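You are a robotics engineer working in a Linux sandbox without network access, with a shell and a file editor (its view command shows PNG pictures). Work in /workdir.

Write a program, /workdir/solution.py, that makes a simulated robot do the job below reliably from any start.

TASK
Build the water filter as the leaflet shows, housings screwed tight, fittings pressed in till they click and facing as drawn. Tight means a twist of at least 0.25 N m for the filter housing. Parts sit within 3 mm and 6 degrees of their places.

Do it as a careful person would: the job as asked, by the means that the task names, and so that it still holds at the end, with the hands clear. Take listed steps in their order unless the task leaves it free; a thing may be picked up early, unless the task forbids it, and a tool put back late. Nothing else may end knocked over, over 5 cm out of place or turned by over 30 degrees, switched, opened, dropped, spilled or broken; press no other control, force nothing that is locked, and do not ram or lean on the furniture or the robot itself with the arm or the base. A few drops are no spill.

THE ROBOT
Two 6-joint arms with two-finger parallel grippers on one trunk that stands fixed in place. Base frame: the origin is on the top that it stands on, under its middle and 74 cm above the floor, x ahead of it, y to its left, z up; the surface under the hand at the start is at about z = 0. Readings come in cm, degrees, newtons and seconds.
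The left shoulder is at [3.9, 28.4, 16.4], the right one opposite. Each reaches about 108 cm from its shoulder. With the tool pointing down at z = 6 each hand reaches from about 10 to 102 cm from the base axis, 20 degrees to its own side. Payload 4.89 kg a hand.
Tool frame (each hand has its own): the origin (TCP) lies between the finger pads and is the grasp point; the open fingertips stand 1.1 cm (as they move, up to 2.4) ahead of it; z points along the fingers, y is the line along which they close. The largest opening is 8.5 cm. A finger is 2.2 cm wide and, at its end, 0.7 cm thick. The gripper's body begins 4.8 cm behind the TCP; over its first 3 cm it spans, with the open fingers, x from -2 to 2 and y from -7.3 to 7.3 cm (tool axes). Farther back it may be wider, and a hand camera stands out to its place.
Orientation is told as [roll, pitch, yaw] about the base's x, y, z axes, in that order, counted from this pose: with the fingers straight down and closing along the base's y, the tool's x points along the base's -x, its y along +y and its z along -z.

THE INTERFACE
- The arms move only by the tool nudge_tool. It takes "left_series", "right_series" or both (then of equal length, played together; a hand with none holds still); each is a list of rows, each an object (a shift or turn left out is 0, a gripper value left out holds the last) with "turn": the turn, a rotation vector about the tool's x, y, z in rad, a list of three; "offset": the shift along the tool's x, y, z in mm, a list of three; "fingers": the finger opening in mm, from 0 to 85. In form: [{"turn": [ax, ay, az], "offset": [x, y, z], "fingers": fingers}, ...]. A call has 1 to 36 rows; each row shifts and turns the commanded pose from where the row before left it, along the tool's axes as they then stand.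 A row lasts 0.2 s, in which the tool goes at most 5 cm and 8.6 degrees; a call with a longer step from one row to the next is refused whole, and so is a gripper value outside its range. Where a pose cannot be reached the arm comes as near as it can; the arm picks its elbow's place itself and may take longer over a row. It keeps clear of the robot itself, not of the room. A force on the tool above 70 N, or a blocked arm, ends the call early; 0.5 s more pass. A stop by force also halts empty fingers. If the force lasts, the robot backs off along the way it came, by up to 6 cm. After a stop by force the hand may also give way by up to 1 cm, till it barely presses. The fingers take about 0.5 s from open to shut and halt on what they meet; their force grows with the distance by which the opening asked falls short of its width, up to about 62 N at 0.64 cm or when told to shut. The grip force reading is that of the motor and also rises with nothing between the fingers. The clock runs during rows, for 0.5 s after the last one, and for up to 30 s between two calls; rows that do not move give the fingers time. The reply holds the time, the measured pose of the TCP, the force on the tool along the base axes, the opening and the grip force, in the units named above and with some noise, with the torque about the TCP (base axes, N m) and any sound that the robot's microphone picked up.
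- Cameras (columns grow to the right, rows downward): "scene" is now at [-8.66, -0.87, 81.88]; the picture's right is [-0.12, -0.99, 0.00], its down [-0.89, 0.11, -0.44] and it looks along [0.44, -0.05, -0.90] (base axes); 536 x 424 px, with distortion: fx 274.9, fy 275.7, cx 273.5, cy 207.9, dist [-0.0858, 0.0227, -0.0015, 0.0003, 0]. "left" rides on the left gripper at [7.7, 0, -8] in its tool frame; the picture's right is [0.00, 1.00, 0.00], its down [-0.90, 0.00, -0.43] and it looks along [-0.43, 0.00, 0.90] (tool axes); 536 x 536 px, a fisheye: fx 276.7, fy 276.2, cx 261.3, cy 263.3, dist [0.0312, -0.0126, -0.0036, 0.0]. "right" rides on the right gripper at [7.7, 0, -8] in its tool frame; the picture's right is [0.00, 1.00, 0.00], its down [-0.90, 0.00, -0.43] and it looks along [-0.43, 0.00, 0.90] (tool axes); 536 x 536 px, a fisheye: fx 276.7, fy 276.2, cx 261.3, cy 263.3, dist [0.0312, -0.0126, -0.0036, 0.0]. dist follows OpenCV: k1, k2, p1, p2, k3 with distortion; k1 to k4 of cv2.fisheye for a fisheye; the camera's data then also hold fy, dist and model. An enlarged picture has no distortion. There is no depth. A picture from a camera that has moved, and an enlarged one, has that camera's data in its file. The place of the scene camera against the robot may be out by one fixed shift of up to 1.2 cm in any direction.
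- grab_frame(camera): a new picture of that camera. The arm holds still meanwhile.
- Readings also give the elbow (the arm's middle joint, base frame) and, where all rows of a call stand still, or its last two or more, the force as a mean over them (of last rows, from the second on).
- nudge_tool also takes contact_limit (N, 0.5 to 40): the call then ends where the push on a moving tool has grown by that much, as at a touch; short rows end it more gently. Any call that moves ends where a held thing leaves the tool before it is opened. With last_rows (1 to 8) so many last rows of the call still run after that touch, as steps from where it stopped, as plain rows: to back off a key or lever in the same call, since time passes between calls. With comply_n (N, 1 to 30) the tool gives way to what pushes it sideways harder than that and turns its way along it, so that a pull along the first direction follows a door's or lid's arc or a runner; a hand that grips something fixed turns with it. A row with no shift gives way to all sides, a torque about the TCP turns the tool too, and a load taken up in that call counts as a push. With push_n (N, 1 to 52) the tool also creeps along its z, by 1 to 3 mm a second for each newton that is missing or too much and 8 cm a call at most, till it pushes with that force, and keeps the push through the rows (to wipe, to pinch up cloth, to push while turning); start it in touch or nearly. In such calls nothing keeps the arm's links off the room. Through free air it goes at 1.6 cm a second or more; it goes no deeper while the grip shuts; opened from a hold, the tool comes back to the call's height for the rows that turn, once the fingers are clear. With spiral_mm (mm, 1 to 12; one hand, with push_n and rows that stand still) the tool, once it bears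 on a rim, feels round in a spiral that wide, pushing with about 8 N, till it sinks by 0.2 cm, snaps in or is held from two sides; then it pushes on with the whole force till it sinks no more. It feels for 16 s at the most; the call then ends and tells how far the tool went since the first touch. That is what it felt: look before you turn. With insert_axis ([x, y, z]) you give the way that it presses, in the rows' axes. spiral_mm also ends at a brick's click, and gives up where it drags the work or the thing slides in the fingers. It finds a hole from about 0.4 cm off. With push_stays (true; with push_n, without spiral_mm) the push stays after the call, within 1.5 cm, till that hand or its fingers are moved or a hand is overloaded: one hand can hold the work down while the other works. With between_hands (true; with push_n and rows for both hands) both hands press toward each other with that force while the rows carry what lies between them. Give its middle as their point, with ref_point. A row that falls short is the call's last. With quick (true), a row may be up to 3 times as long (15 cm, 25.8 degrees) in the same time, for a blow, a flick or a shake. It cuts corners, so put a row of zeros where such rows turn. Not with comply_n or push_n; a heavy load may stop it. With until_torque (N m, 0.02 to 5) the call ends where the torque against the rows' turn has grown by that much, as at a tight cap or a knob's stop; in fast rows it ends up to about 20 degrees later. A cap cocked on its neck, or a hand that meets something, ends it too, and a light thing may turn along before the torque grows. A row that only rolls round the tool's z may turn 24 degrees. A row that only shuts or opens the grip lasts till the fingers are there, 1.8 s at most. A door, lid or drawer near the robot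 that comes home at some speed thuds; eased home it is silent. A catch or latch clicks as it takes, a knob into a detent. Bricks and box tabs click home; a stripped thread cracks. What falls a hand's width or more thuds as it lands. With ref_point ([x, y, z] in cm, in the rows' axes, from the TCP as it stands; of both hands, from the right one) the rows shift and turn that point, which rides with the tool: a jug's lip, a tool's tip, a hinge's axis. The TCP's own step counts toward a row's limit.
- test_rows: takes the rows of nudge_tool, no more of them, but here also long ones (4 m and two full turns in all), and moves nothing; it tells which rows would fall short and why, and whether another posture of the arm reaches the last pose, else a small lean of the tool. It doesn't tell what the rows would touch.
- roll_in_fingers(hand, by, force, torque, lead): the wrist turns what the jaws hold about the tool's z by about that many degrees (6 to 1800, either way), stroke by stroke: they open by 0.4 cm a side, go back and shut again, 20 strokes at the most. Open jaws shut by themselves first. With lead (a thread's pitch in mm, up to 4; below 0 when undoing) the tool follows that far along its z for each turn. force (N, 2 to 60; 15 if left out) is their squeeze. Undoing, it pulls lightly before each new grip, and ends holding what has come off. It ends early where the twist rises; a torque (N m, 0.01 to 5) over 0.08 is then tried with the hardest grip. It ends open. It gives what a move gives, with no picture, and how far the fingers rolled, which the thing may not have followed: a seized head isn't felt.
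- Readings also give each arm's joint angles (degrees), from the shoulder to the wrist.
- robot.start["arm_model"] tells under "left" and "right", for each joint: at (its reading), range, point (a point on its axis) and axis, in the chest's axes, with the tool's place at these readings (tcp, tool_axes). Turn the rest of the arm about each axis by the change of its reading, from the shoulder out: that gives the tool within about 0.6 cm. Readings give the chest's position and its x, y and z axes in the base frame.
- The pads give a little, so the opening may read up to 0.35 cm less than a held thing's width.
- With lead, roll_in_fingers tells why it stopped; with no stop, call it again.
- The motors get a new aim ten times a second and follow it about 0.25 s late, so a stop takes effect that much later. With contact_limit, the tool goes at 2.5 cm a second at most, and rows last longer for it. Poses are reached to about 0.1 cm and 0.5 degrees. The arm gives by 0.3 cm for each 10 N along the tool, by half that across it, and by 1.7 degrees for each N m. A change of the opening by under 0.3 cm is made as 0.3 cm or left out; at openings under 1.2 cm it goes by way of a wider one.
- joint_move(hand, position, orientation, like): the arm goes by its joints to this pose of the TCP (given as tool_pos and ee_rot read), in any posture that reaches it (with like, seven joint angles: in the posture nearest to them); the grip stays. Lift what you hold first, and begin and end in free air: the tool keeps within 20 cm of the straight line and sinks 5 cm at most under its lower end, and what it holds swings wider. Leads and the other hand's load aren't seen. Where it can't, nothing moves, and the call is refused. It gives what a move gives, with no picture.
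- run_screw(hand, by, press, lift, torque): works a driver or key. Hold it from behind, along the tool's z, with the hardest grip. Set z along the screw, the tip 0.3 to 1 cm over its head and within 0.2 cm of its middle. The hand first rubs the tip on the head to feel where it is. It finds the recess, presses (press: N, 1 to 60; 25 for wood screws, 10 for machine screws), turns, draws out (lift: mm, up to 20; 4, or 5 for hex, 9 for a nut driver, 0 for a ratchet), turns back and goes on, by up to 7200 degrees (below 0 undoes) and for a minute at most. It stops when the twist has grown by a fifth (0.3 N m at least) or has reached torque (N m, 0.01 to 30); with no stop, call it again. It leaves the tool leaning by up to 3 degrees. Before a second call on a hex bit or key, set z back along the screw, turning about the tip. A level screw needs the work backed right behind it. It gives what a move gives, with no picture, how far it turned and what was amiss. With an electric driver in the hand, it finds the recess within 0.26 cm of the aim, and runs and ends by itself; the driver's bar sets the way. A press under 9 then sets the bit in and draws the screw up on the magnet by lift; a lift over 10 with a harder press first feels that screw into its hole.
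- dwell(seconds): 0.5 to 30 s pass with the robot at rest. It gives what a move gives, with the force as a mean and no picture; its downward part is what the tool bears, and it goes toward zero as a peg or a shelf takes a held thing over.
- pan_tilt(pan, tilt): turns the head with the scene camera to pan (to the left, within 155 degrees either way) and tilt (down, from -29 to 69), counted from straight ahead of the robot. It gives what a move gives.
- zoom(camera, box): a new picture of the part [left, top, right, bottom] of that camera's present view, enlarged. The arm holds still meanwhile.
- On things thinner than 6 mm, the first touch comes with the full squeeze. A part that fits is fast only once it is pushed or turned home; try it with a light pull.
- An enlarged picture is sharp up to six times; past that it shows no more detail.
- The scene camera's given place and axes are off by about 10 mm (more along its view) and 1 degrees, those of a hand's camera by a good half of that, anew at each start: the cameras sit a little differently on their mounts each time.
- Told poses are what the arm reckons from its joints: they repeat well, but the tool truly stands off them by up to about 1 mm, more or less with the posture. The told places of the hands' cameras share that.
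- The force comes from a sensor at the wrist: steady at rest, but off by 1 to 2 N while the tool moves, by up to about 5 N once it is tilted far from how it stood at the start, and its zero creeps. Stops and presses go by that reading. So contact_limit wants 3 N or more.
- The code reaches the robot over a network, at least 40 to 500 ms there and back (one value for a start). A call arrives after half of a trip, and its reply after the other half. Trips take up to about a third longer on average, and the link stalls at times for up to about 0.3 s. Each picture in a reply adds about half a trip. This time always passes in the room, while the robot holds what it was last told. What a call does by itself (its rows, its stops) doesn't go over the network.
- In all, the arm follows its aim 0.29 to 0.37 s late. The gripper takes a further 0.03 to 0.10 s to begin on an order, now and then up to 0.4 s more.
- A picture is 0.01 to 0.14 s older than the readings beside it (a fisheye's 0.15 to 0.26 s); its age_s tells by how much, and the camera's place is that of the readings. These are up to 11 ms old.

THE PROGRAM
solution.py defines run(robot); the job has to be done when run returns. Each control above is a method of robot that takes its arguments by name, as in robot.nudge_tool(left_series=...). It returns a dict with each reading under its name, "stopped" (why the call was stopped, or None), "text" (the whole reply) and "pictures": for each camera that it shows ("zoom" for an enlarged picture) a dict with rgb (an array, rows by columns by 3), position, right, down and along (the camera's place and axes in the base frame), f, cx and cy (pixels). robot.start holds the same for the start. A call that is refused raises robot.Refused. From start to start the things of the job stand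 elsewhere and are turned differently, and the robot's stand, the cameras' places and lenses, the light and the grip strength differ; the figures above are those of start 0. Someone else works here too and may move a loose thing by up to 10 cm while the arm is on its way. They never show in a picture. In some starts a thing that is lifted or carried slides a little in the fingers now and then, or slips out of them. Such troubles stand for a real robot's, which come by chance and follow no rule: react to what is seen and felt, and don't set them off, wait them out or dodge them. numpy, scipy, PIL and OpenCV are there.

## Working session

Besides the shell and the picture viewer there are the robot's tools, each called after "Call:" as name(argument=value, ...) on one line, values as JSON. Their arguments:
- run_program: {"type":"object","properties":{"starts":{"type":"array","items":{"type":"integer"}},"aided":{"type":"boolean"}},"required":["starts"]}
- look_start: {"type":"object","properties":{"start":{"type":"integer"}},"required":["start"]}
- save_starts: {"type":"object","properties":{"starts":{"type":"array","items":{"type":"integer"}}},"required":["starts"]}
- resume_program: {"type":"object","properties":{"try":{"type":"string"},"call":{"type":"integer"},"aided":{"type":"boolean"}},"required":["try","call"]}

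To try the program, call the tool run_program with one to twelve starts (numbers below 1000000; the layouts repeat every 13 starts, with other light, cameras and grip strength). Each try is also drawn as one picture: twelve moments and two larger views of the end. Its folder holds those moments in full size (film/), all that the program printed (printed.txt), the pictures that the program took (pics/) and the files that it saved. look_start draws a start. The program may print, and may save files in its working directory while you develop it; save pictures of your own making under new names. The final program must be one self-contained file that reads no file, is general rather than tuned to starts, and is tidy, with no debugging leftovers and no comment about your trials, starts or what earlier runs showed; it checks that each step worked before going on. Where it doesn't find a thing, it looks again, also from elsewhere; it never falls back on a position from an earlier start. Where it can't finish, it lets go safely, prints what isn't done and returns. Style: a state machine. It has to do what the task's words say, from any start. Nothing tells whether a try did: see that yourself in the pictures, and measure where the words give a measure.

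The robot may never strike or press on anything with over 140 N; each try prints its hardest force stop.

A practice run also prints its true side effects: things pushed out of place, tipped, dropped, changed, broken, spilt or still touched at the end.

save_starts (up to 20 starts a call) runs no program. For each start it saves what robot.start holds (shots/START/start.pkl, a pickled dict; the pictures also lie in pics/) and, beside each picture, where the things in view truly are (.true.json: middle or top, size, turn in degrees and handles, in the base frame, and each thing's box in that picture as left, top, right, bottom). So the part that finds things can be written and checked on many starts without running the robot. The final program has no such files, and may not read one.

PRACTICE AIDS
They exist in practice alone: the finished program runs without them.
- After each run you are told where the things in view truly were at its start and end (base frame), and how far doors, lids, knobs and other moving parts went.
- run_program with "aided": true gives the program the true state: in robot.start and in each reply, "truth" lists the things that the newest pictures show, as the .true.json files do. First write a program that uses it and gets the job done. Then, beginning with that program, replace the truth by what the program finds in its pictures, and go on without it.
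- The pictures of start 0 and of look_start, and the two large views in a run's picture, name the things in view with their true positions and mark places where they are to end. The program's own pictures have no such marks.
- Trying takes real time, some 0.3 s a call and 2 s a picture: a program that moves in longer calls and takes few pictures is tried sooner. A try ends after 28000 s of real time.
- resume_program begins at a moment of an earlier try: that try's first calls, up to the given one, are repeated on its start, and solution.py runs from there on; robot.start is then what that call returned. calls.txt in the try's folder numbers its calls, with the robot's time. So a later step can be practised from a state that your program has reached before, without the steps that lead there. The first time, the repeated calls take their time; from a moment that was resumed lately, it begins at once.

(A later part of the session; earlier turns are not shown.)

```bash
cd /workdir; cat src/70_builder.py
```

```text
# ---------------------------------------------------------------------------- the state machine

PATIENCE = 16
HOVER, HOOK_TILT = 0.45, 5
SQUEEZES = {CARTRIDGE: 0.55, HOUSING: 0.75}
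PRESSES = {shape: Grasp(pose(Z * (2 * shape.centre[2] + fingertip(opening)), DOWN), opening) for shape, opening in (
    (GASKET, 4.8), (CARTRIDGE, 0), (PLUG, 0), (GAUGE, 0), (ELBOW, 0), (KNOB, 0), (COLLAR, 2.35))}
SCREW_HEIGHT, FREE_TURNING, TIGHT = 13.3, 900, 0.45
LANDMARKS = {  # shape, paint, a rough pose, how far off it may stand, its yaws, tolerance, width of the picture
    'base': (BASE, 'any', flat_pose(32, 0, 0), (19, 25), range(0, 180, 4), 0.5, 66),
    'left': (BOARD, 'wood', flat_pose(38, 30, 0), (17, 20), range(-44, 46, 4), 0.6, 66),
    'right': (BOARD, 'wood', flat_pose(38, -30, 0), (17, 20), range(-44, 46, 4), 0.6, 66),
    'leaflet': (LEAFLET, 'any', pose((60, 0, 0), turn(Y, 30)), (17, 38), range(-30, 31, 3), 0.75, 90)}


class Builder:
    """Builds the filter. Each state is a method that does one step and returns the next state."""

    def __init__(self, robot):
        self.link, self.world = Link(robot), World()
        self.hands = left, right = [Hand(self.link, side, self.world) for side in ('left', 'right')]
        left.other, right.other = right, left
        self.hand, self.todo, self.attempts = left, assembly(), 0
        self.thing, self.move, self.frame = None, None, None
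        self.places, self.flaws, self.second_chance = [], [], False

    def run(self):
        state = self.overview
        while state:
            try:
                state = state()
            except Trouble as trouble:
                print(f'{self.seat.name}: {trouble}')
                state = self.recover

    # ---- helpers

    @property
    def seat(self):
        return self.todo[0]

    def count_attempt(self):
        """Counts one more attempt at the present seat, and tells whether that is one too many."""
        self.attempts += 1
        return self.attempts > PATIENCE

    def use(self, hand):
        hand.other.park()
        self.hand = hand
        return hand

    def use_nearest(self, point):
        return self.use(self.hands[int(point[1] < 0)])

    def seek_near(self, *points):
        """Starts a search that begins at the points and goes on over the whole table."""
        known = [T[:3, 3] + 3 * X for T in (*self.world.boards.values(), self.world.base)]
        everywhere = known + list(grid((22, -54), (48, 54), 26))
        if points:
            everywhere.sort(key=lambda place: np.linalg.norm(place - points[0]))
        self.places = [point * (1, 1, 0) for point in points] + everywhere
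        return self.seek

    def lose(self, *things):
        self.world.things = [thing for thing in self.world.things if thing not in things]
        self.thing = None
        return self.seek_near(*(thing.centre for thing in things))

    def review(self, views):
        """The loose things that should show in the views, but don't."""
        gone = []
        for thing in self.world.loose():
            others = self.world.bodies(thing)
            in_view = [view for view in views if agreement(*thing.body, [view], others)[1] > 0.65
                       and view.inside(view.project(carry(thing.T, thing.kind.shape.core()))).all()]
            if thing is not self.thing and len(in_view) > 1:
                seen = thing.kind.refine(thing.T, in_view, others)
                if seen.score > thing.score:
                    thing.T, thing.score = seen.T, seen.score
                elif seen.score < min(FOUND - 0.08, thing.score - 0.2):
                    gone.append(thing)
        return gone

    def fit_base(self, views):
        """How well the views show the base about where it was, and its pose there."""
        others = [thing.body for thing in self.world.things]
        seeds = self.world.base, fit(BASE, self.world.base, views, [0.5, 0.25], (0.8, 0.8, 0, 0, 0, 3), others)
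        return max((refit(BASE, T, views, (0.3, 0.3, 0, 0, 0, 1), others) for T in seeds), key=lambda pair: pair[0])

    def follow_base(self, views):
        """Takes the base's pose from the views. Tells whether it is still about where it was."""
        score, T = self.fit_base(views)
        if score > FOUND:
            self.world.move_base(T)
        return score > FOUND

    def base_is_gone(self):
        """Tells whether a wide picture shows a fair part of the base's place, but not the base."""
        view = self.hand.picture(carry(self.world.base, np.r_[self.seat.T[:2, 3], SLAB_TOP]), 30)
        visible = agreement(BASE, self.world.base, [view], [thing.body for thing in self.world.things])[1]
        return visible > 0.12 and self.fit_base([view])[0] < FOUND

    def find_base(self):
        """Finds the base anew after it has been moved."""
        views = self.hand.look(self.world.base[:3, 3], 46, 56, 2)
        self.world.move_base(spot(BASE, self.world.base, views, 13, range(-45, 46, 3), 0.4, count=8)[1])
        if not self.follow_base(views):
            raise Trouble('the base is not in sight')

    def plan(self):
        """The next move for the chosen part: by good grasps while they get it on, else by poor ones too, else to tip it over."""
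        move = len(self.thing.stays) < 2 and Planner(self.hands, self.thing, [self.seat]).first_move(11)
        for goals in ([self.seat], topplings(self.world, self.thing)):
            move = move or Planner(self.hands, self.thing, goals, askew_grasps(self.world, self.thing)).first_move(12)
        return move

    def measure_grip(self, view):
        """Finds how the load sits in the fingers. It may have slid or turned between the pads."""
        hand, kind = self.hand, self.thing.kind
        if not hand.has_load():
            raise Trouble('the part has slipped out')
        skew = np.degrees(0.05 / kind.shape.size) + 3 * (self.move.grasp not in Grasp.all_of(kind))

        def reading(grip):
            T = fit(kind.shape, hand.T @ grip, [view], [0.15, 0.08, 0.05, 0.03], (0.2, 0.08, 0.2, skew, 5, skew),
                    tint=kind.tint, axes=hand.T[:3, :3])
            return kind.likeness(T, [view], ()), inverse(hand.T) @ T

        score, grip = reading(hand.firm_grip)
        if score < 0.72:
            slid = max((reading(shifted(pivoted(hand.firm_grip, turn(Y, a), 1.5 * Z), (x, 0, z))) for a, x, z in
                        itertools.product((-12, 0, 12), (-0.5, 0, 0.5), np.linspace(-0.3, 1.8, 5))), key=lambda pair: pair[0])
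            if slid[0] > max(score + 0.18, FOUND):
                score, grip = slid
                hand.firm_grip = grip
        if score > 0.35:
            hand.grip, self.thing.T = grip, hand.T @ grip

    def check_grip(self):
        self.measure_grip(self.hand.picture(carry(self.hand.T @ self.hand.grip, self.thing.kind.shape.centre),
                                            2.2 * self.thing.kind.shape.size + 2))

    def tool_at(self, height):
        """The tool's pose that holds the load at that height over its target."""
        return raised(self.frame @ self.move.target, height) @ inverse(self.hand.grip)

    def height(self):
        """How high the load is over its target."""
        return (self.hand.T @ self.hand.grip - self.frame @ self.move.target)[2, 3]

    def yaw_error(self, T):
        """How far the part at T is turned from the way it has to face in its seat."""
        return 0.0 if self.seat.kind.is_round else angle_about(Z, (self.world.base @ self.seat.T)[:3, 0], T[:3, 0])

    def set_down(self):
        """Lowers the load onto a roomy place of the table, just as it is held, and lets it go."""
        hand = self.hand
        for place in roomy_places(self.world, hand.held):
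            if hand.travel(shifted(hand.T, (place - carry(hand.T @ hand.grip, hand.held.kind.shape.centre)) * (1, 1, 0))):
                break
        hand.feel(raised(hand.aim, -hand.aim[2, 3]), 5)
        hand.held.T = hand.T @ hand.grip
        hand.let_go(LET_GO, 5)

    # ---- states: getting to know the table

    def overview(self):
        """Finds the base, the boards and the leaflet roughly, with the scene camera."""
        if self.attempts:
            self.link.call('pan_tilt', pan=(0, 12, -12)[self.attempts % 3], tilt=(55, 64)[self.attempts % 2])
        picture = self.link.call('grab_frame', camera='scene')['pictures']['scene']
        camera, robot, found = Camera('scene', picture), self.hands[0].pieces() + self.hands[1].pieces(), {}
        for name, (shape, paint, rough, span, yaws, tolerance, width) in LANDMARKS.items():
            part = camera.box_around(told_pose(picture), carry(rough, shape.centre), width)
            view = View(camera, self.link.call('zoom', camera='scene', box=part)['pictures']['zoom'], told_pose(picture), robot)
            score, found[name] = spot(shape, rough, [view], np.array(span), yaws, tolerance, paint, 6)
            if score < 0.25:
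                raise Trouble(f'the scene camera does not show the {name} {"board" if shape is BOARD else "clearly"}')
        self.world.base, self.world.leaflet, self.world.boards = found.pop('base'), found.pop('leaflet'), found
        return self.survey

    def survey(self):
        """Calibrates the hands' cameras on the base, and finds the parts."""
        world, zones = self.world, []
        world.set_room(UNSEEN)
        rough_base, rough_boards = world.base, dict(world.boards)
        for hand in self.hands:
            hand.fingers(5)
            hand.park()
        for hand in self.hands:
            middle = world.base[:3, 3] + 3 * Z
            views = self.use(hand).look(middle, 42, 40, 3, rolling=0.15)
            pads = hand.picture(carry(hand.T, 0.5 * Z), 10)
            pads.robot_pieces = []
            world.base, quality = calibrate(hand.camera, world.base, views, pads, pad_marks(hand.width), hand.T)
            if quality < 0.6:
                raise Trouble(f'the {hand.side} camera could not be calibrated')
            board = pose(rough_boards[hand.side][:3, 3])
            zones += [(views, middle, 18), (hand.look(board[:3, 3] + (3, 0, 2), 46, 44, 3), board[:3, 3] + 3 * X, 21)]
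            quality, world.boards[hand.side] = spot(BOARDS[hand.side], board, zones[-1][0], 12, range(-30, 31, 3), 0.45, count=8)
            if quality < 0.45:
                raise Trouble(f'the {hand.side} board does not show clearly')
        world.leaflet = shifted(world.leaflet, world.base[:3, 3] - rough_base[:3, 3])
        world.set_room()
        world.things = detect(world.missing(), world, [zones[0], zones[1], zones[3]])
        return self.seek_near()

    def seek(self):
        """Looks at one place after another for the parts whose place is not known."""
        world = self.world
        if not world.missing() or not self.places:
            return self.choose
        place = self.places.pop(0)
        try:
            views = self.use_nearest(place).look(place + 2 * Z, 44, 44, 3)
        except Trouble:
            return self.seek
        gone = self.review(views)
        world.things = [thing for thing in world.things if thing not in gone]
        for any_way in (False, True):
            world.things += detect(world.missing(), world, [(views, place, 20)], any_way)
        return self.seek

    # ---- states: fetching a part

    def sight(self):
        """Looks closely at the next seat, since the work so far may have shifted the base."""
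        mouth = self.world.base @ pose(np.r_[self.seat.T[:2, 3], SLAB_TOP + 0.5])
        if not self.follow_base(self.hand.look(mouth[:3, 3], 27, 22, 2, subject=(COLLAR, mouth, self.world.bodies()))):
            self.find_base()
        return self.choose

    def choose(self):
        """Picks the part that is easiest to bring to the next seat."""
        if self.count_attempt():
            return self.finish
        things, dearest = self.world.loose(self.seat.kind), np.inf
        if not things:
            return self.seek_near()
        self.thing = things[0]
        for thing in things if len(things) > 1 else ():
            move = Planner(self.hands, thing, [self.seat]).first_move(dearest)
            if move:
                self.thing, dearest = thing, move.cost
        return self.locate

    def locate(self):
        """Looks closely at the chosen part and at its neighbours."""
        thing, size, faces = self.thing, self.thing.kind.shape.size, self.thing.kind.faces
        views = self.use_nearest(thing.centre).look(
            thing.centre, max(25, 3.5 * size), 2 * size + 12, 3 if faces or tilt(thing.T) > 15 else 2,
            subject=(*thing.body, self.world.bodies(thing)), along=thing.T[:3, :3] @ faces[0][1] if faces else 0 * Z)
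        found = []
        for any_way in (False, True):
            if not any(seen.score > FOUND + 0.15 for seen in found):
                found += detect({thing.kind: 1}, self.world, [(views, thing.centre, 2)], any_way, thing)
        if not found:
            return self.lose(thing)
        seen = max(found, key=lambda seen: seen.score)
        thing.T, thing.score = seen.T, seen.score
        gone = self.review(views)
        return self.lose(*gone) if gone else self.pick

    def pick(self):
        """Takes the part and lifts it, unless it is in its seat and only wants a turn or another push."""
        thing, kind = self.thing, self.thing.kind
        move = self.move = self.plan()
        if not move or (len(thing.failed) > 2 and not thing.seat):
            return self.shove
        hand, grasp, others = self.use(move.hand), move.grasp, self.world.bodies(thing)
        thing.failed.append(move.source @ grasp.G)
        hand.fingers(move.opening)
        hand.go(backed(move.source @ grasp.G, grasp.approach))
        view = hand.picture(thing.centre, 2.2 * kind.shape.size + 3)
        source = fit(kind.shape, move.source, [view], [0.25, 0.12, 0.06, 0.03], (0.3, 0.3, 0.02, 0.5, 0.5, 2), others, kind.tint)
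        if kind.likeness(source, [view], others) < 0.4 - 0.1 * (len(thing.failed) - 1):
            raise Trouble('the part is no longer where it was')
        hand.settle(backed(source @ grasp.G, grasp.approach))
        if hand.feel(source @ grasp.G, 6) > 0.25:
            raise Trouble('the hand met something on its way to the part')
        hand.settle(source @ grasp.G)
        grip = inverse(hand.T) @ source
        hand.fingers(grasp.width - SQUEEZES.get(kind.shape, WIDEST))
        if not -0.35 < hand.width - grasp.width < 0.35:
            raise Trouble('the fingers did not shut on the part as planned')
        hand.held, hand.held_width = thing, hand.width
        hand.grip = hand.firm_grip = shifted(grip, -Y * (grip - inverse(grasp.G))[1, 3])
        if thing.seat:
            move.seat, move.target, self.frame, thing.pressed = self.seat, self.seat.T, self.world.base, False
            return self.swivel
        hand.straight(raised(hand.aim, LIFT), 1.0, rest=1)
        self.check_grip()
        thing.failed, thing.pressed, self.second_chance = [], None, True
        return self.bring

    def shove(self):
        """Pushes a loose part that can't be taken as it lies a little way into the open."""
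        self.thing.failed = self.thing.failed[1:]
        for hand, start, shift in itertools.islice(shoves(self.hands, self.thing), 0 if self.thing.seat else 10):
            self.use(hand).fingers(0)
            if hand.travel(backed(start, 4)):
                if hand.feel(start, 5) < 0.5:
                    hand.feel(shifted(start, shift), 10, 0.2)
                hand.let_go(0, 4)
                return self.lose(self.thing)
        raise Trouble('there is no way to take the part')

    def bring(self):
        """Carries the part to above its seat, or to above a place where it can be taken in a better way."""
        hand, thing, grasp, world = self.hand, self.thing, self.move.grasp, self.world
        as_held = Grasp(inverse(hand.grip), grasp.width, 0, grasp.approach, grasp.is_sure)
        move = Planner(self.hands, thing, [self.seat], in_hand=(hand, as_held)).first_move(12)
        if move:
            self.move.seat, self.move.target = move.seat, move.target
        seat, self.frame = self.move.seat, self.move.seat.frame(world)
        heights = [seat.shaft + 1.5]
        if seat is self.seat:
            top = max([BOSS_TOP] + [carry(other.T, other.kind.shape.skin()[:, :3])[:, 2].max() for other in world.things if other.seat])
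            heights = np.linspace(max(top + 1.5 - seat.T[2, 3], heights[0]), heights[0], 3)
        if not any(hand.travel(self.tool_at(height), 12) for height in np.unique(heights)[::-1]):
            raise Trouble('there is no clear way to carry the part')
        self.check_grip()
        if seat is self.seat and self.base_is_gone():
            self.find_base()
            return self.finish if self.count_attempt() else self.bring
        return self.align

    # ---- states: putting a part in

    def align(self):
        """Brings the part just over the mouth of its seat, going by pictures that show both."""
        hand, seat, world = self.hand, self.move.seat, self.world
        self.frame = seat.frame(world)
        hand.settle(self.tool_at(max(self.height(), seat.shaft + HOVER)))
        if hand.feel(self.tool_at(seat.mouth + HOVER), 6) > 0.3:
            raise Trouble('the part met something on its way down')
        mouth = (self.frame @ self.move.target)[:3, 3] + Z * seat.mouth
        below = [thing for thing in world.things if thing.seat and seat.fit == 'push' and np.linalg.norm(thing.centre - mouth) < 5]
        shape, T = below[0].body if below else (BASE if seat is self.seat else BOARDS.get(seat.support), self.frame)
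        for _ in range(3 if shape else 0):
            view = hand.picture(mouth + Z, 15 if self.thing.kind.shape.size > 4 else 12)
            self.measure_grip(view)
            others = [thing.body for thing in world.things if thing not in below]
            seen = refit(shape, T, [view], (0.3, 0.3, 0.02 if below else 0.15, 0.3, 0.3, 1), others)[1]
            self.frame, T = seen @ inverse(T) @ self.frame, seen
            off = np.linalg.norm((self.tool_at(seat.mouth + HOVER) - hand.T)[:3, 3])
            hand.settle(self.tool_at(seat.mouth + HOVER), hand.grip[:3, 3])
            if off < 0.2:
                break
        return self.hook if seat.fit == 'hook' else self.insert

    def hook(self):
        """Hooks a gasket's far side over its boss, and draws the near side after it."""
        hand = self.hand
        centre = (self.frame @ self.move.target)[:3, 3]
        far = unit((centre - hand.T[:3, 3]) * (1, 1, 0))

        def tilted(height, shift):
            return shifted(pivoted(self.tool_at(height), turn(cross(Z, far), HOOK_TILT), centre + Z * height), shift * far)

        hand.settle(tilted(self.seat.mouth + HOVER, 0.1), hand.grip[:3, 3])
        hand.feel(tilted(self.seat.mouth - 0.7, 0.1), 4, 0.1)
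        hand.straight(tilted(self.height() + 0.05, -0.08), rest=2)
        return self.release

    def insert(self):
        """Lowers the part into its seat, feeling round for the mouth if it bears on the rim."""
        hand, seat = self.hand, self.move.seat
        hand.feel(self.tool_at(seat.landing - (0.4 if seat.mouth else 1.0)), 20 if seat.fit == 'push' else 5, 0.2)
        if seat.mouth and seat.fit != 'screw' and self.height() > seat.mouth - 0.3 and hand.has_load():
            hand.play([hand.aim] * 2, push_n=20 if seat.fit in ('push', 'click') else 9, spiral_mm=4,
                      insert_axis=(-hand.T[2, :3]).tolist())
        entered = self.height() < seat.mouth - 0.3
        return self.push if seat.fit == 'push' or (seat.fit == 'click' and entered) else self.release

    def swivel(self):
        """Turns a fitting that has not clicked yet, so that it faces as drawn."""
        hand, part = self.hand, self.hand.T @ self.hand.grip
        self.thing.turned = -self.yaw_error(part)
        if abs(self.thing.turned) > 1:
            hand.play([pivoted(hand.aim, turn(Z, a), part[:3, 3]) for a in np.linspace(0, self.thing.turned, 12)], until_torque=0.3)
        return self.push

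    def push(self):
        """Pushes the part straight home: firmly, and then harder unless it has clicked.

        At a second try it may slide through the fingers until the palm bears on it."""
        hand = self.hand
        for force in (25, 40):
            if hand.has_load() and not self.link.clicked:
                hand.feel(raised(hand.aim, (self.tool_at(-1.7 if self.thing.pressed is None else -4.5) - hand.aim)[2, 3]), force, 0.2)
        hand.straight(hand.T)
        return self.release

    def release(self):
        """Lets the part go where it is."""
        hand, thing, slide = self.hand, self.thing, max(-self.height(), 0)
        thing.T = raised(hand.T @ hand.grip, slide)
        thing.seat = thing.seat or (self.seat if self.move.seat is self.seat else None)
        thing.stays += [thing.centre] if self.move.seat.support == 'table' else []
        hand.let_go(LET_GO, self.move.grasp.approach + slide)
        return self.inspect if thing.seat else self.choose

    def inspect(self):
        """Looks at how the part sits in its seat, and decides what it still needs."""
        hand, thing, seat, kind = self.hand, self.thing, self.seat, self.thing.kind
        if self.count_attempt():
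            return self.finish
        home, width = self.world.base @ seat.T, 2 * kind.shape.size + 12
        middle = carry(home, kind.shape.centre)
        views = hand.look(middle, max(25, 3.5 * kind.shape.size), width, 2, [hand.picture(middle, width)],
                          (kind.shape, home, self.world.bodies(thing)))
        if not self.follow_base(views):
            self.find_base()
            return self.inspect
        home, others = self.world.base @ seat.T, self.world.bodies(thing)

        def reading(height, slack, credit=0.0):
            T = fit(kind.shape, raised(home, height), views, [0.25, 0.12, 0.06, 0.04], slack, others, kind.tint)
            return kind.likeness(T, views, others) + credit, T

        found = [reading(height, (0.4, 0.4, 0.4, 8, 8, 6)) for height in np.linspace(0, seat.mouth, 4)]
        thing.score, thing.T = max(found + [reading(0, (0.02, 0.02, 0.005, 0.1, 0.1, 6), 0.06)], key=lambda pair: pair[0])
        *aside, height = thing.T[:3, 3] - home[:3, 3]
        centred = thing.score > FOUND - 0.1 and np.hypot(*aside) < 0.35
        entered = centred and height < seat.mouth - 0.3
        askew = abs(self.yaw_error(thing.T)) if entered else 0
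        if seat.fit == 'click' and self.link.clicked:
            self.flaws += [f'the facing of the {seat.name}'] if askew > 6 else []
            return self.accept
        if askew > 3.5 and not thing.turned:
            return self.pick
        if centred and seat.fit == 'screw':
            return self.screw
        if entered and seat.fit != 'click' and (height < 0.55 if thing.pressed else height < 0.2 and tilt(thing.T) < 5):
            return self.accept
        if (centred if seat.fit == 'hook' else entered) and (thing.pressed is None or height < seat.mouth / 2):
            return self.press if kind.shape in PRESSES else self.pick
        thing.seat = None
        return self.locate

    def press(self):
        """Pushes the part down with the fingertips; on a ring, one of them bears on its highest side."""
        thing, grasp = self.thing, PRESSES[self.thing.kind.shape]
        stances = np.array(sorted(self.world.base @ self.seat.T @ SPINS, key=lambda T: -abs(T[:2, 1] @ thing.T[:2, 2])))
        for count, hand in itertools.product((6, len(stances)), (self.hand, self.hand.other)):
            best = station(hand, thing, stances[:count], grasp, 0, 0)[1]
            if best is not None:
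                break
        else:
            raise Trouble('there is no way to press the part')
        self.use(hand).fingers(grasp.width)
        hand.go(raised(stances[best] @ grasp.G, 2.5))
        view = hand.picture(stances[best][:3, 3] + Z, 12)
        base = refit(BASE, self.world.base, [view], (0.3, 0.3, 0.1, 0.3, 0.3, 1), [other.body for other in self.world.things])[1]
        down = base @ inverse(self.world.base) @ stances[best] @ grasp.G
        hand.settle(raised(down, 2.2))
        hand.feel(raised(down, -1.2), 35)
        if self.seat.fit in ('push', 'click') and not self.link.clicked and (hand.T - down)[2, 3] > -0.4:
            hand.play([hand.aim] * 8, push_n=48)
        thing.pressed = abs((hand.T - down)[2, 3]) < 0.25
        hand.straight(raised(down, 5), rest=1)
        return self.inspect

    def wrench(self):
        """The hand that can turn the housing furthest in one stroke, with the stroke's first and last wrist angle."""
        offers, top = [], pose(np.r_[self.thing.centre[:2], SCREW_HEIGHT], DOWN)
        bodies = self.world.bodies(self.thing) + self.world.room
        for hand in (self.hand, self.hand.other):
            def is_free(angle):
                T = hand.rolled(top, angle)
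                return T is not None and hand.can_take([T, raised(T, 4)]) and crowding([T], 7.0, bodies)[0] < 1
            runs = [list(run) for free, run in itertools.groupby(np.arange(-165, 166, 15) * hand.roll_sense, is_free) if free]
            offers += [(len(run), hand, run[0], run[-1]) for run in runs if len(run) > 5]
        if not offers:
            raise Trouble('no hand can turn the housing')
        return max(offers, key=lambda offer: offer[0])[1:]

    def screw(self):
        """Turns the housing down, stroke by stroke, until it is tight."""
        hand, first, last = self.wrench()
        thing, top = self.thing, pose(np.r_[self.thing.centre[:2], SCREW_HEIGHT], DOWN)
        self.use(hand).fingers(7.0)
        hand.go(raised(hand.rolled(top, first), 4))
        view = hand.picture(thing.centre + 2 * Z, 17)
        thing.T = fit(HOUSING, thing.T, [view], [0.2, 0.1, 0.05], (0.2, 0.2, 0.05, 0.5, 0.5, 0), self.world.bodies(thing))
        top = pose(np.r_[carry(thing.T, 8 * Z)[:2], SCREW_HEIGHT], DOWN)
        hand.settle(raised(hand.rolled(top, first), 4))
        if hand.feel(hand.rolled(top, first), 8) > 0.3:
            raise Trouble('the hand met something on its way to the housing')
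        stroke, seated = abs(last - first), False
        for _ in range(int(2 + 2000 / stroke)):
            hand.fingers(4.6)
            if not 4.95 < hand.width < 5.7:
                raise Trouble('the fingers did not shut on the housing')
            if seated and self.tighten():
                hand.aim = hand.T
                hand.let_go(1.2, 5)
                return self.accept
            if not seated:
                quick = np.clip(FREE_TURNING - thing.turned, 0, stroke)
                seated = any(hand.spin(degrees, step, push_n=push, until_torque=0.15)
                             for degrees, step, push in ((quick, 22, 6), (stroke - quick, 3.5, 12)) if degrees > 1)
            else:
                seated = False
            thing.turned += abs(hand.q[5] - first)
            hand.fingers(6.5)
            hand.aim = hand.T
            hand.straight(hand.rolled(top, hand.q[5]))
            hand.spin((first - hand.q[5]) * hand.roll_sense, 23)
        raise Trouble('the housing does not get tight')

    def tighten(self):
        """Turns on in small steps. Tells whether the twist has become tight; it is left standing then."""
        for _ in range(12):
            self.hand.play([self.hand.aim @ flat_pose(0, 0, 2.5)] * 3, push_n=15)
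            if self.hand.reading('wrist_torque')[2] > TIGHT:
                return True
        return False

    def accept(self):
        """Notes that the part is home."""
        self.thing.seat, self.thing.T = self.seat, self.world.base @ self.seat.T
        self.todo.pop(0)
        self.thing, self.attempts, self.link.clicked = None, 0, False
        return self.sight if self.todo else self.finish

    # ---- states: when something went wrong, and the end

    def recover(self):
        """Frees the hand, and goes on from what is still known."""
        hand, thing = self.hand, self.thing
        if self.count_attempt():
            return self.finish
        if not self.world.things:
            return self.overview
        hand.play([hand.aim] * 3)
        hand.aim = hand.T
        if hand.has_load() and (thing.seat or self.link.clicked):
            return self.release
        if hand.has_load():
            now, lifted = hand.tool_gaps([hand.aim, raised(hand.aim, LIFT)])
            if lifted > min(now, 0.5):
                hand.feel(raised(hand.aim, LIFT), 15)
            if self.second_chance:
                self.second_chance = False
                self.check_grip()
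                return self.bring
            self.set_down()
            return self.choose
        slipped = hand.held
        if slipped:
            thing.T = hand.T @ hand.grip
            if np.linalg.norm((self.world.base @ self.seat.T - thing.T)[:2, 3]) < 1:
                thing.seat = self.seat
        hand.let_go(LET_GO, 4)
        if thing and thing.seat:
            return self.inspect
        return self.lose(thing) if slipped else self.choose

    def finish(self):
        """Leaves the hands empty and clear, and tells what is not done."""
        for hand in (self.hand, self.hand.other) if self.world.room else ():
            with contextlib.suppress(Trouble):
                if hand.has_load():
                    self.set_down()
                hand.held = None
                hand.park()
        left_over = self.flaws + [seat.name for seat in self.todo]
        print('Not done: ' + ', '.join(left_over) if left_over else 'The filter is built.')
        return None


def run(robot):
    Builder(robot).run()
```

```bash
cd /workdir; rm -f resume.txt; ./build.sh exp/dev.py exp/lim.py; cat exp/dev.py; cat src/00_head.py src/20_parts.py; cat sm.sh show.sh
```

```text
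# ================================================================= development wrapper (not in the final file)
import pickle, time, traceback, os, functools
np.set_printoptions(suppress=True, precision=2, linewidth=200)
_LOG = open('log.txt', 'w'); _CALLS = open('detail.txt', 'w'); _S = dict(n=0, pics=[], truth=None, t=0.0, k=0)
def log(*a, detail=False):
    line = ' '.join(str(x) for x in a)
    for f in ([_CALLS] if detail else [_CALLS, _LOG]): f.write(line + '\n'); f.flush()
def showT(T): return '%s t%.1f y%.0f' % (T[:3, 3].round(2), tilt(T), np.degrees(np.arctan2(T[1, 0], T[0, 0])))
WORDS = {'gasket': 'gasket', 'white cartridge': 'white filter', 'black cartridge': 'black', 'green cartridge': 'green', 'plug': 'plug', 'housing': 'housing', 'gauge': 'gauge', 'elbow': 'elbow', 'knob': 'knob', 'collar': 'collar', 'spout': 'spout'}
def versus(kind, T):
    c = carry(T, kind.shape.centre)
    tt = [t for t in _S['truth'] or [] if WORDS[kind.name] in t['name'] and (kind.name == 'collar' or 'collar' not in t['name'])]
    if not tt: return ''
    t = min(tt, key=lambda t: np.linalg.norm(c - t['centre']))
    return '| true %s t%s y%s err %s' % (t['centre'], t.get('tilt'), t.get('yaw'), (c - t['centre']).round(2))
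def base_versus(T):
    tt = [t for t in _S['truth'] or [] if 'base' in t['name']]
    return '| true %s y%s' % (tt[0]['centre'][:2], tt[0]['yaw']) if tt else ''

_call = Link.call
def _logged(self, tool, **k):
    _S['n'] += 1
    r = _call(self, tool, **k)
    if r.get('truth'): _S['truth'] = r['truth']
    _S['t'] = r.get('time_s', _S['t'])
    side = 'left' if 'left_series' in k or k.get('camera') == 'left' else 'right'
    if tool == 'nudge_tool':
        rows = k[side + '_series']
        log('   #%d %s %s n%d %s f%s -> %s %s w%.2f g%.0f F%s M%s %s %s' % (_S['n'], tool[:5], side[0], len(rows), {a: b for a, b in k.items() if 'series' not in a and a != 'insert_axis'} or '', rows[-1].get('fingers', ''),
            r[side + '_tool_pos'], r[side + '_ee_rot'], r[side + '_grip_width'], r[side + '_grip_force'], r[side + '_force'], r[side + '_wrist_torque'], r['stopped'] or '', r.get('heard') or ''), detail=True)
        if r.get('heard'): log('      heard', r['heard'], '#%d' % _S['n'])
    elif tool == 'zoom':
        os.makedirs('my', exist_ok=True); cv2.imwrite('my/%04d.jpg' % _S['n'], r['pictures']['zoom']['rgb'][..., ::-1], [cv2.IMWRITE_JPEG_QUALITY, 97, cv2.IMWRITE_JPEG_SAMPLING_FACTOR, cv2.IMWRITE_JPEG_SAMPLING_FACTOR_444])
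        _S['pics'].append(dict(n=_S['n'], cam=k['camera'], pic={a: b for a, b in r['pictures']['zoom'].items() if a != 'rgb'}, readings={a: b for a, b in self.readings.items() if a not in ('pictures', 'text')}))
        log('   #%d zoom %s %s' % (_S['n'], k['camera'], k['box']), detail=True)
    elif tool == 'test_rows' and 'fall short' in r['text']: log('   #%d test_rows: %s' % (_S['n'], r['text'][:300]))
    return r
Link.call = _logged

def snapshot(b):
    w = b.world
    return dict(base=w.base, leaflet=w.leaflet, boards=dict(w.boards), todo=len(b.todo), n=_S['n'], hand=b.hand.side, attempts=b.attempts,
                things=[(t.kind.name, t.T, t.score, [s.name for s in assembly()].index(t.seat.name) if t.seat else None, t.turned) for t in w.things],
                thing=w.things.index(b.thing) if b.thing in w.things else None, cams={h.side: (h.camera.fix, h.camera.white) for h in b.hands})

def probe(cls, name, report):
    f = getattr(cls, name) if cls else globals()[name]
    @functools.wraps(f)
    def g(*a, **k):
        t0 = time.process_time(); r = f(*a, **k)
        text = report(r, *a, **k)
        if text: log('     ', name, text, '(%.1fs)' % (time.process_time() - t0) if time.process_time() - t0 > 2 else '')
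        return r
    setattr(cls, name, g) if cls else globals().__setitem__(name, g)

probe(None, 'calibrate', lambda r, cam, *a: '%s q%.2f base %s %s fix %s %s' % (cam.name, r[1], showT(r[0]), base_versus(r[0]), cam.fix[:3, 3].round(2), turn_vector(cam.fix[:3, :3]).round(2)))
probe(None, 'detect', lambda r, wanted, *a: '%s any=%s' % ([k.name for k in wanted] if len(wanted) < 5 else 'all', a[2:3]) + ''.join('\n          %s %.2f %s %s' % (t.kind.name, t.score, showT(t.T), versus(t.kind, t.T)) for t in r))
probe(Builder, 'review', lambda r, b, v: r and 'GONE ' + str([(t.kind.name, t.centre.round(1)) for t in r]))
probe(Builder, 'follow_base', lambda r, b, v: '%s %.2f %s %s' % (r, agreement(BASE, b.world.base, v, [t.body for t in b.world.things], reach=.08)[0], showT(b.world.base), base_versus(b.world.base)))
probe(Builder, 'measure_grip', lambda r, b, v: '%.2f d%s r%s w%.2f at %s %s' % (b.thing.kind.likeness(b.thing.T, [v], ()), (b.hand.grip @ b.move.grasp.G)[:3, 3].round(2) * 0 + (b.hand.grip - inverse(b.move.grasp.G))[:3, 3].round(2), turn_vector((b.hand.grip @ b.move.grasp.G)[:3, :3]).round(1), b.hand.width, showT(b.thing.T), versus(b.thing.kind, b.thing.T)))
probe(Planner, 'first_move', lambda r, p, *a: '%s n%d ' % (p.thing.kind.name, len(p.worked)) + ('%.2f %s w%.2f gcost%.2f lean%.0f open%.1f -> %s lean%.0f' % (r.cost, r.hand.side, r.grasp.width, r.grasp.cost, 180 - tilt(r.source @ r.grasp.G), r.opening, r.seat.name, 180 - tilt(r.target @ r.grasp.G)) if r else 'None'))
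probe(Builder, 'base_is_gone', lambda r, b: 'GONE' if r else '')
probe(Builder, 'fit_base', lambda r, b, v: '%.2f d%s' % (r[0], ((r[1] - b.world.base) @ b.seat.T)[:2, 3].round(2)))
probe(Builder, 'release', lambda r, b: 'at %s %s' % (showT(b.thing.T), 'height %.2f' % (b.thing.T - b.move.seat.frame(b.world) @ b.move.target)[2, 3]))
probe(Builder, 'swivel', lambda r, b: 'turned %.1f' % b.thing.turned)
probe(Builder, 'press', lambda r, b: 'pressed %s' % b.thing.pressed)
probe(Hand, 'way_out', lambda r, h, *a: 'n%d' % len(r))
probe(Builder, 'tighten', lambda r, b: '%s turned %.0f' % (r, b.thing.turned))
probe(Builder, 'wrench', lambda r, b: '%s %s' % (r[0].side, r[1:]))
probe(None, 'refit', lambda r, shape, T, views, slack, others=(): traceback.extract_stack(limit=3)[0].name in ('align', 'press') and 'moved %s score %.2f vis %.2f' % (((r[1] - T) @ (_S['b'].seat.T if shape is BASE else np.eye(4)))[:3, 3].round(2), r[0], agreement(shape, r[1], views, others)[1]))
_fit = fit
def fit(shape, T, views, reaches, slack, others=(), tint=None, axes=None):
    r = _fit(shape, T, views, reaches, slack, others, tint, axes)
    caller = traceback.extract_stack(limit=2)[0].name
    if caller in ('pick', 'align', 'press', 'screw'):
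        kind = [k for k in KINDS.values() if k.shape is shape]
        log('      fit in', caller, 'moved', (carry(r, shape.centre) - carry(T, shape.centre)).round(2), turn_vector(r[:3, :3] @ T[:3, :3].T).round(1), 'agree %.2f vis %.2f' % agreement(shape, r, views, others, tint),
            '%.2f %s' % (_S['b'].thing.kind.likeness(r, views, others), versus(_S['b'].thing.kind, r)) if caller in ('pick', 'screw') else '')
    return r

def run(robot):
    t0 = time.time(); state = 'overview'
    if robot.start['time_s'] > 0:
        folder, k = open('/workdir/resume.txt').read().split()
        first, now = pickle.load(open(folder + '/start.pkl', 'rb')), robot.start
        snap = pickle.load(open(folder + '/states.pkl', 'rb'))[int(k)]; state, snap = snap['next'], snap['after']
        pickle.dump(first, open('start.pkl', 'wb'))
        import types
        b = Builder(types.SimpleNamespace(start=first)); b.link.robot = robot; w = b.world; _S['n'] = snap['n']
        b.link.readings = robot.dwell(seconds=0.5); _S['n'] += 1
        w.base, w.leaflet, w.boards = snap['base'], snap['leaflet'], snap['boards']; w.set_room(); seats = b.todo; b.todo = seats[len(seats) - snap['todo']:]
        for name, T, score, seat, turned in snap['things']:
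            t = Thing(KINDS[name], T, score); t.seat = None if seat is None else seats[seat]; t.turned = turned; w.things.append(t)
        b.thing = None if snap['thing'] is None else w.things[snap['thing']]
        for h in b.hands:
            h.camera.fix, h.camera.white = snap['cams'][h.side]; h.aim = h.T
            if os.path.exists(folder + '/recal.pkl'): h.camera.fix = pickle.load(open(folder + '/recal.pkl', 'rb'))[h.side]
            if h.side == snap['hand']: b.hand = h
    else:
        pickle.dump(dict(robot.start), open('start.pkl', 'wb')); b = Builder(robot); _S['truth'] = robot.start.get('truth')
    _S['b'] = b; states = []; state = getattr(b, state); limits = dict(STOP_AT=None, MAX_TROUBLE=99, MAX_TIME=5400)
    limits.update(globals().get('DEV', {})); troubles = 0; b.link.clicked = limits.get('CLICKED', False)
    if limits.get('SHOVE'):
        real_plan, left = b.plan, [limits['SHOVE']]
        def plan():
            left[0] -= 1
            return None if left[0] >= 0 else real_plan()
        b.plan = plan
    try:
        while state:
            name, before, c0 = state.__name__, snapshot(b), time.process_time(); _S['pics'] = []
            log('[%d] %s #%d t%.0f real%.0f %s' % (len(states), name, _S['n'], _S['t'], time.time() - t0, b.seat.name if b.todo else ''))
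            try:
                state = state()
            except Trouble as trouble:
                log('  !!! TROUBLE', trouble); troubles += 1
                state = b.recover
            finally:
                states.append(dict(name=name, before=before, after=snapshot(b), pics=_S['pics'], next=state and state.__name__))
                pickle.dump(states, open('states.pkl', 'wb'))
            if name == 'inspect' and b.thing and states[-1]['pics']: log('      seen %.2f %s off %s %s' % (b.thing.score, showT(b.thing.T), str((b.thing.T - b.world.base @ b.seat.T)[:3, 3].round(2)) + ' yawerr %.1f' % b.yaw_error(b.thing.T), versus(b.thing.kind, b.thing.T)))
            if name == 'overview': log('      base', showT(b.world.base), base_versus(b.world.base)) if b.world.base is not None else 0
            if (b.todo and name == 'accept' and b.seat.name == limits['STOP_AT']) or troubles > limits['MAX_TROUBLE'] or time.time() - t0 > limits['MAX_TIME']:
                log('STOP'); break
    except Exception:
        log(traceback.format_exc()); print(traceback.format_exc()[-600:])
    log('END todo', len(b.todo), 'troubles', troubles, 't%.0f real%.0f' % (_S['t'], time.time() - t0))
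    print('END todo', len(b.todo), 'troubles', troubles, 'real %.0f' % (time.time() - t0))
"""Builds the water filter of the leaflet.

Lengths are in cm, angles in degrees, forces in N. A pose is a 4 x 4 matrix in the robot's base
frame. Every part has its own frame: z points up as it sits in the finished filter, and the origin
is at its foot.
"""
import contextlib
import functools
import itertools

import cv2
import numpy as np
from scipy.spatial.transform import Rotation

# ---------------------------------------------------------------------------------------- parts

SLAB_TOP, BOSS_TOP, SOCKET_TOP, BOARD_TOP, RAIL_TOP = 3.2, 5.0, 4.6, 1.0, 1.8
STAGES = {'white': -8.5, 'black': 0.0, 'green': 8.5}
PORTS = {'elbow': (-14.3, -2.4), 'gauge': (-14.3, 2.4), 'knob': (14.3, -2.7), 'spout': (14.3, 2.0)}


def base_shape():
    tubes, circles = [], []
    for x in STAGES.values():
        tubes += lathe([(SLAB_TOP, 2.2), (BOSS_TOP, 2.2)], (x, 0, 0), bore=1.825)
        tubes += lathe([(SLAB_TOP, 0.625), (4.53, 0.625), (4.65, 0.505)], (x, 0, 0))
        circles.append((np.array([x, -3.7, 3.25]), Z, 0.714))
    for port, outer, bore in (('elbow', 1.0, 0.575), ('gauge', 0.85, 0.425), ('spout', 1.1, 0.675)):
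        tubes += lathe([(SLAB_TOP, outer), (SOCKET_TOP - 0.08, outer)], PORTS[port] + (0,), bore=bore)
        tubes.append(tube(PORTS[port] + (SOCKET_TOP - 0.08,), PORTS[port] + (SOCKET_TOP,), outer))
    tubes += lathe([(SLAB_TOP, 0.9), (3.84, 0.9), (3.84, 0.4), (4.95, 0.4), (5.05, 0.3)], PORTS['knob'] + (0,))
    return Shape(tubes, [box((-17, -4.8, 0), (17, 4.8, SLAB_TOP))], circles)


def board_shape(holders, rail_middle, rail_gap, rail_length):
    x, y = rail_middle
    rails = [box((x + side * rail_gap - 0.28, y - rail_length, BOARD_TOP),
                 (x + side * rail_gap + 0.28, y + rail_length, RAIL_TOP)) for side in (-1, 1)]
    return Shape([tube((x, y, BOARD_TOP), (x, y, top), r, bore=bore) for x, y, top, r, bore in holders],
                 [box((-12, -12, 0), (12, 12, BOARD_TOP))] + rails, box_edges=True, step=0.4)


def spout_shape():
    bend = np.radians(np.arange(0, 181, 18))
    way = [(0, 0, 4.9)] + [(3 - 3 * np.cos(a), 0, 13.08 + 3 * np.sin(a)) for a in bend] + [(6, 0, 11.75)]
    return Shape(lathe([(0, 0.55), (0.1, 0.64), (1.2, 0.64), (1.2, 0.99), (4.25, 0.99), (4.9, 0.47)])
                 + [tube(a, b, 0.47, edges=False) for a, b in zip(way, way[1:])], circles=[(np.array(way[-1]), Z, 0.47)])


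BASE = base_shape()
BOARD = Shape(boxes=[box((-12, -12, 0), (12, 12, BOARD_TOP))], box_edges=True, step=0.5)
LEAFLET = Shape(boxes=[box((0, -21.25, 0), (0.3, 21.25, 30.1))], box_edges=True, step=0.6)
BOARDS = {'left': board_shape([(-0.2, y, 2.0, 1.0, 0.65) for y in (-7.8, 0, 7.8)], (-7.8, 0), 1.5, 11.1),
          'right': board_shape([(-7.8, 6, 2.6, 0.95, 0.575), (-7.8, 0, 2.6, 0.78, 0.425), (-0.5, 6.8, 4.2, 1.4, 1.05)],
                               (-7.8, -7.4), 0.95, 2.4)}
GASKET = Shape(lathe([(0, 2.68), (0.5, 2.68)], bore=2.25), step=0.2)
CARTRIDGE = Shape(lathe([(0, 1.65), (8.5, 1.65)], bore=0.675), step=0.2)
PLUG = Shape(lathe([(0, 0.52), (0.1, 0.62), (0.8, 0.62), (0.8, 1.49), (1.1, 1.49), (1.1, 0.79), (2.2, 0.79), (2.3, 0.69)]),
             step=0.12)
HOUSING_NUT = lathe([(0, 2.65), (1.8, 2.65)], bore=2.27)
HOUSING = Shape(HOUSING_NUT + [tube(1.8 * Z, 9.45 * Z, 2.57, edges=False), tube(9.45 * Z, 10 * Z, 2.57, 2.22)],
                opaque=Shape(HOUSING_NUT))
ELBOW = Shape(lathe([(0, 0.47), (0.08, 0.55), (1.2, 0.55), (1.2, 1.0), (3.9, 1.0), (4.2, 0.7)])
              + [tube((0.7, 0, 3.03), (2.8, 0, 3.03), 0.79, edges=False), tube((2.8, 0, 3.03), (3.08, 0, 3.03), 0.6)],
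              circles=[(np.array([2.8, 0, 3.03]), X, 0.79)], step=0.15)
GAUGE = Shape(lathe([(0, 0.38), (1.2, 0.38)]) + [tube((0, 0, 1.2), (0, 0, 2.4), 0.66, edges=False),
                                                 tube((-0.85, 0, 4.2), (0.85, 0, 4.2), 1.89)], step=0.15)
KNOB = Shape(lathe([(0, 1.22), (1.85, 1.22), (2.0, 1.1)]), circles=[(np.zeros(3), Z, 0.45)], step=0.13)
COLLAR = Shape(lathe([(0, 1.65), (0.95, 1.65)], bore=1.14), step=0.15)
SPOUT = spout_shape()


#!/bin/bash
# compact summary of a run folder: state sequence per seat, troubles
for d in "$@"; do echo "== $d"; python3 - $d <<'P'
import sys,re
seat=None; line=''; A={'choose':'c','locate':'l','pick':'P','bring':'b','align':'a','insert':'I','hook':'H','inspect':'i','press':'R','screw':'S','accept':'.','recover':'!','seek':'s','survey':'V','overview':'O','finish':'F','sight':'','push':'u','release':'r'}
out=[]
for l in open(sys.argv[1]+'/log.txt'):
    m=re.match(r'\[(\d+)\] (\w+) #(\d+) t(\d+) real(\d+) ?(.*)',l)
    if m:
        if m[6]!=seat: seat=m[6]; out.append(' %s[%s]:'%(''.join(w[:3] for w in seat.split()[:1])+(seat.split()[-2][0] if 'dot' in seat else ''),m[1]))
        out.append(A.get(m[2],'<'+m[2]+'>')); k=m[1]
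    elif 'TROUBLE' in l: out.append('{%s %s}'%(k,l.split('TROUBLE')[1].strip()[:70]))
    elif 'GONE' in l: out.append('{%s GONE}'%k)
    elif 'heard' in l and 'snap' not in l: out.append('{%s}'%l.strip())
    elif l.startswith('END') or 'Error' in l: out.append(' '+l.strip())
print(''.join(out))
P
done
show () 
{ 
    echo "=== $1 $2..$3";
    awk -v a="$2" -v b="$3" '/^\[/{k=substr($1,2,length($1)-2)+0} k>=a&&k<=b' runs/${R:-031}_start$1/${4:-log}.txt | grep -v "way_out\|fit_base\|test_rows" | sed -E 's/\(the readings.*//; s/stopped in row/STOP/; s/the force on the tool changed by.*/contact/' | cut -c1-${5:-200}
}
```

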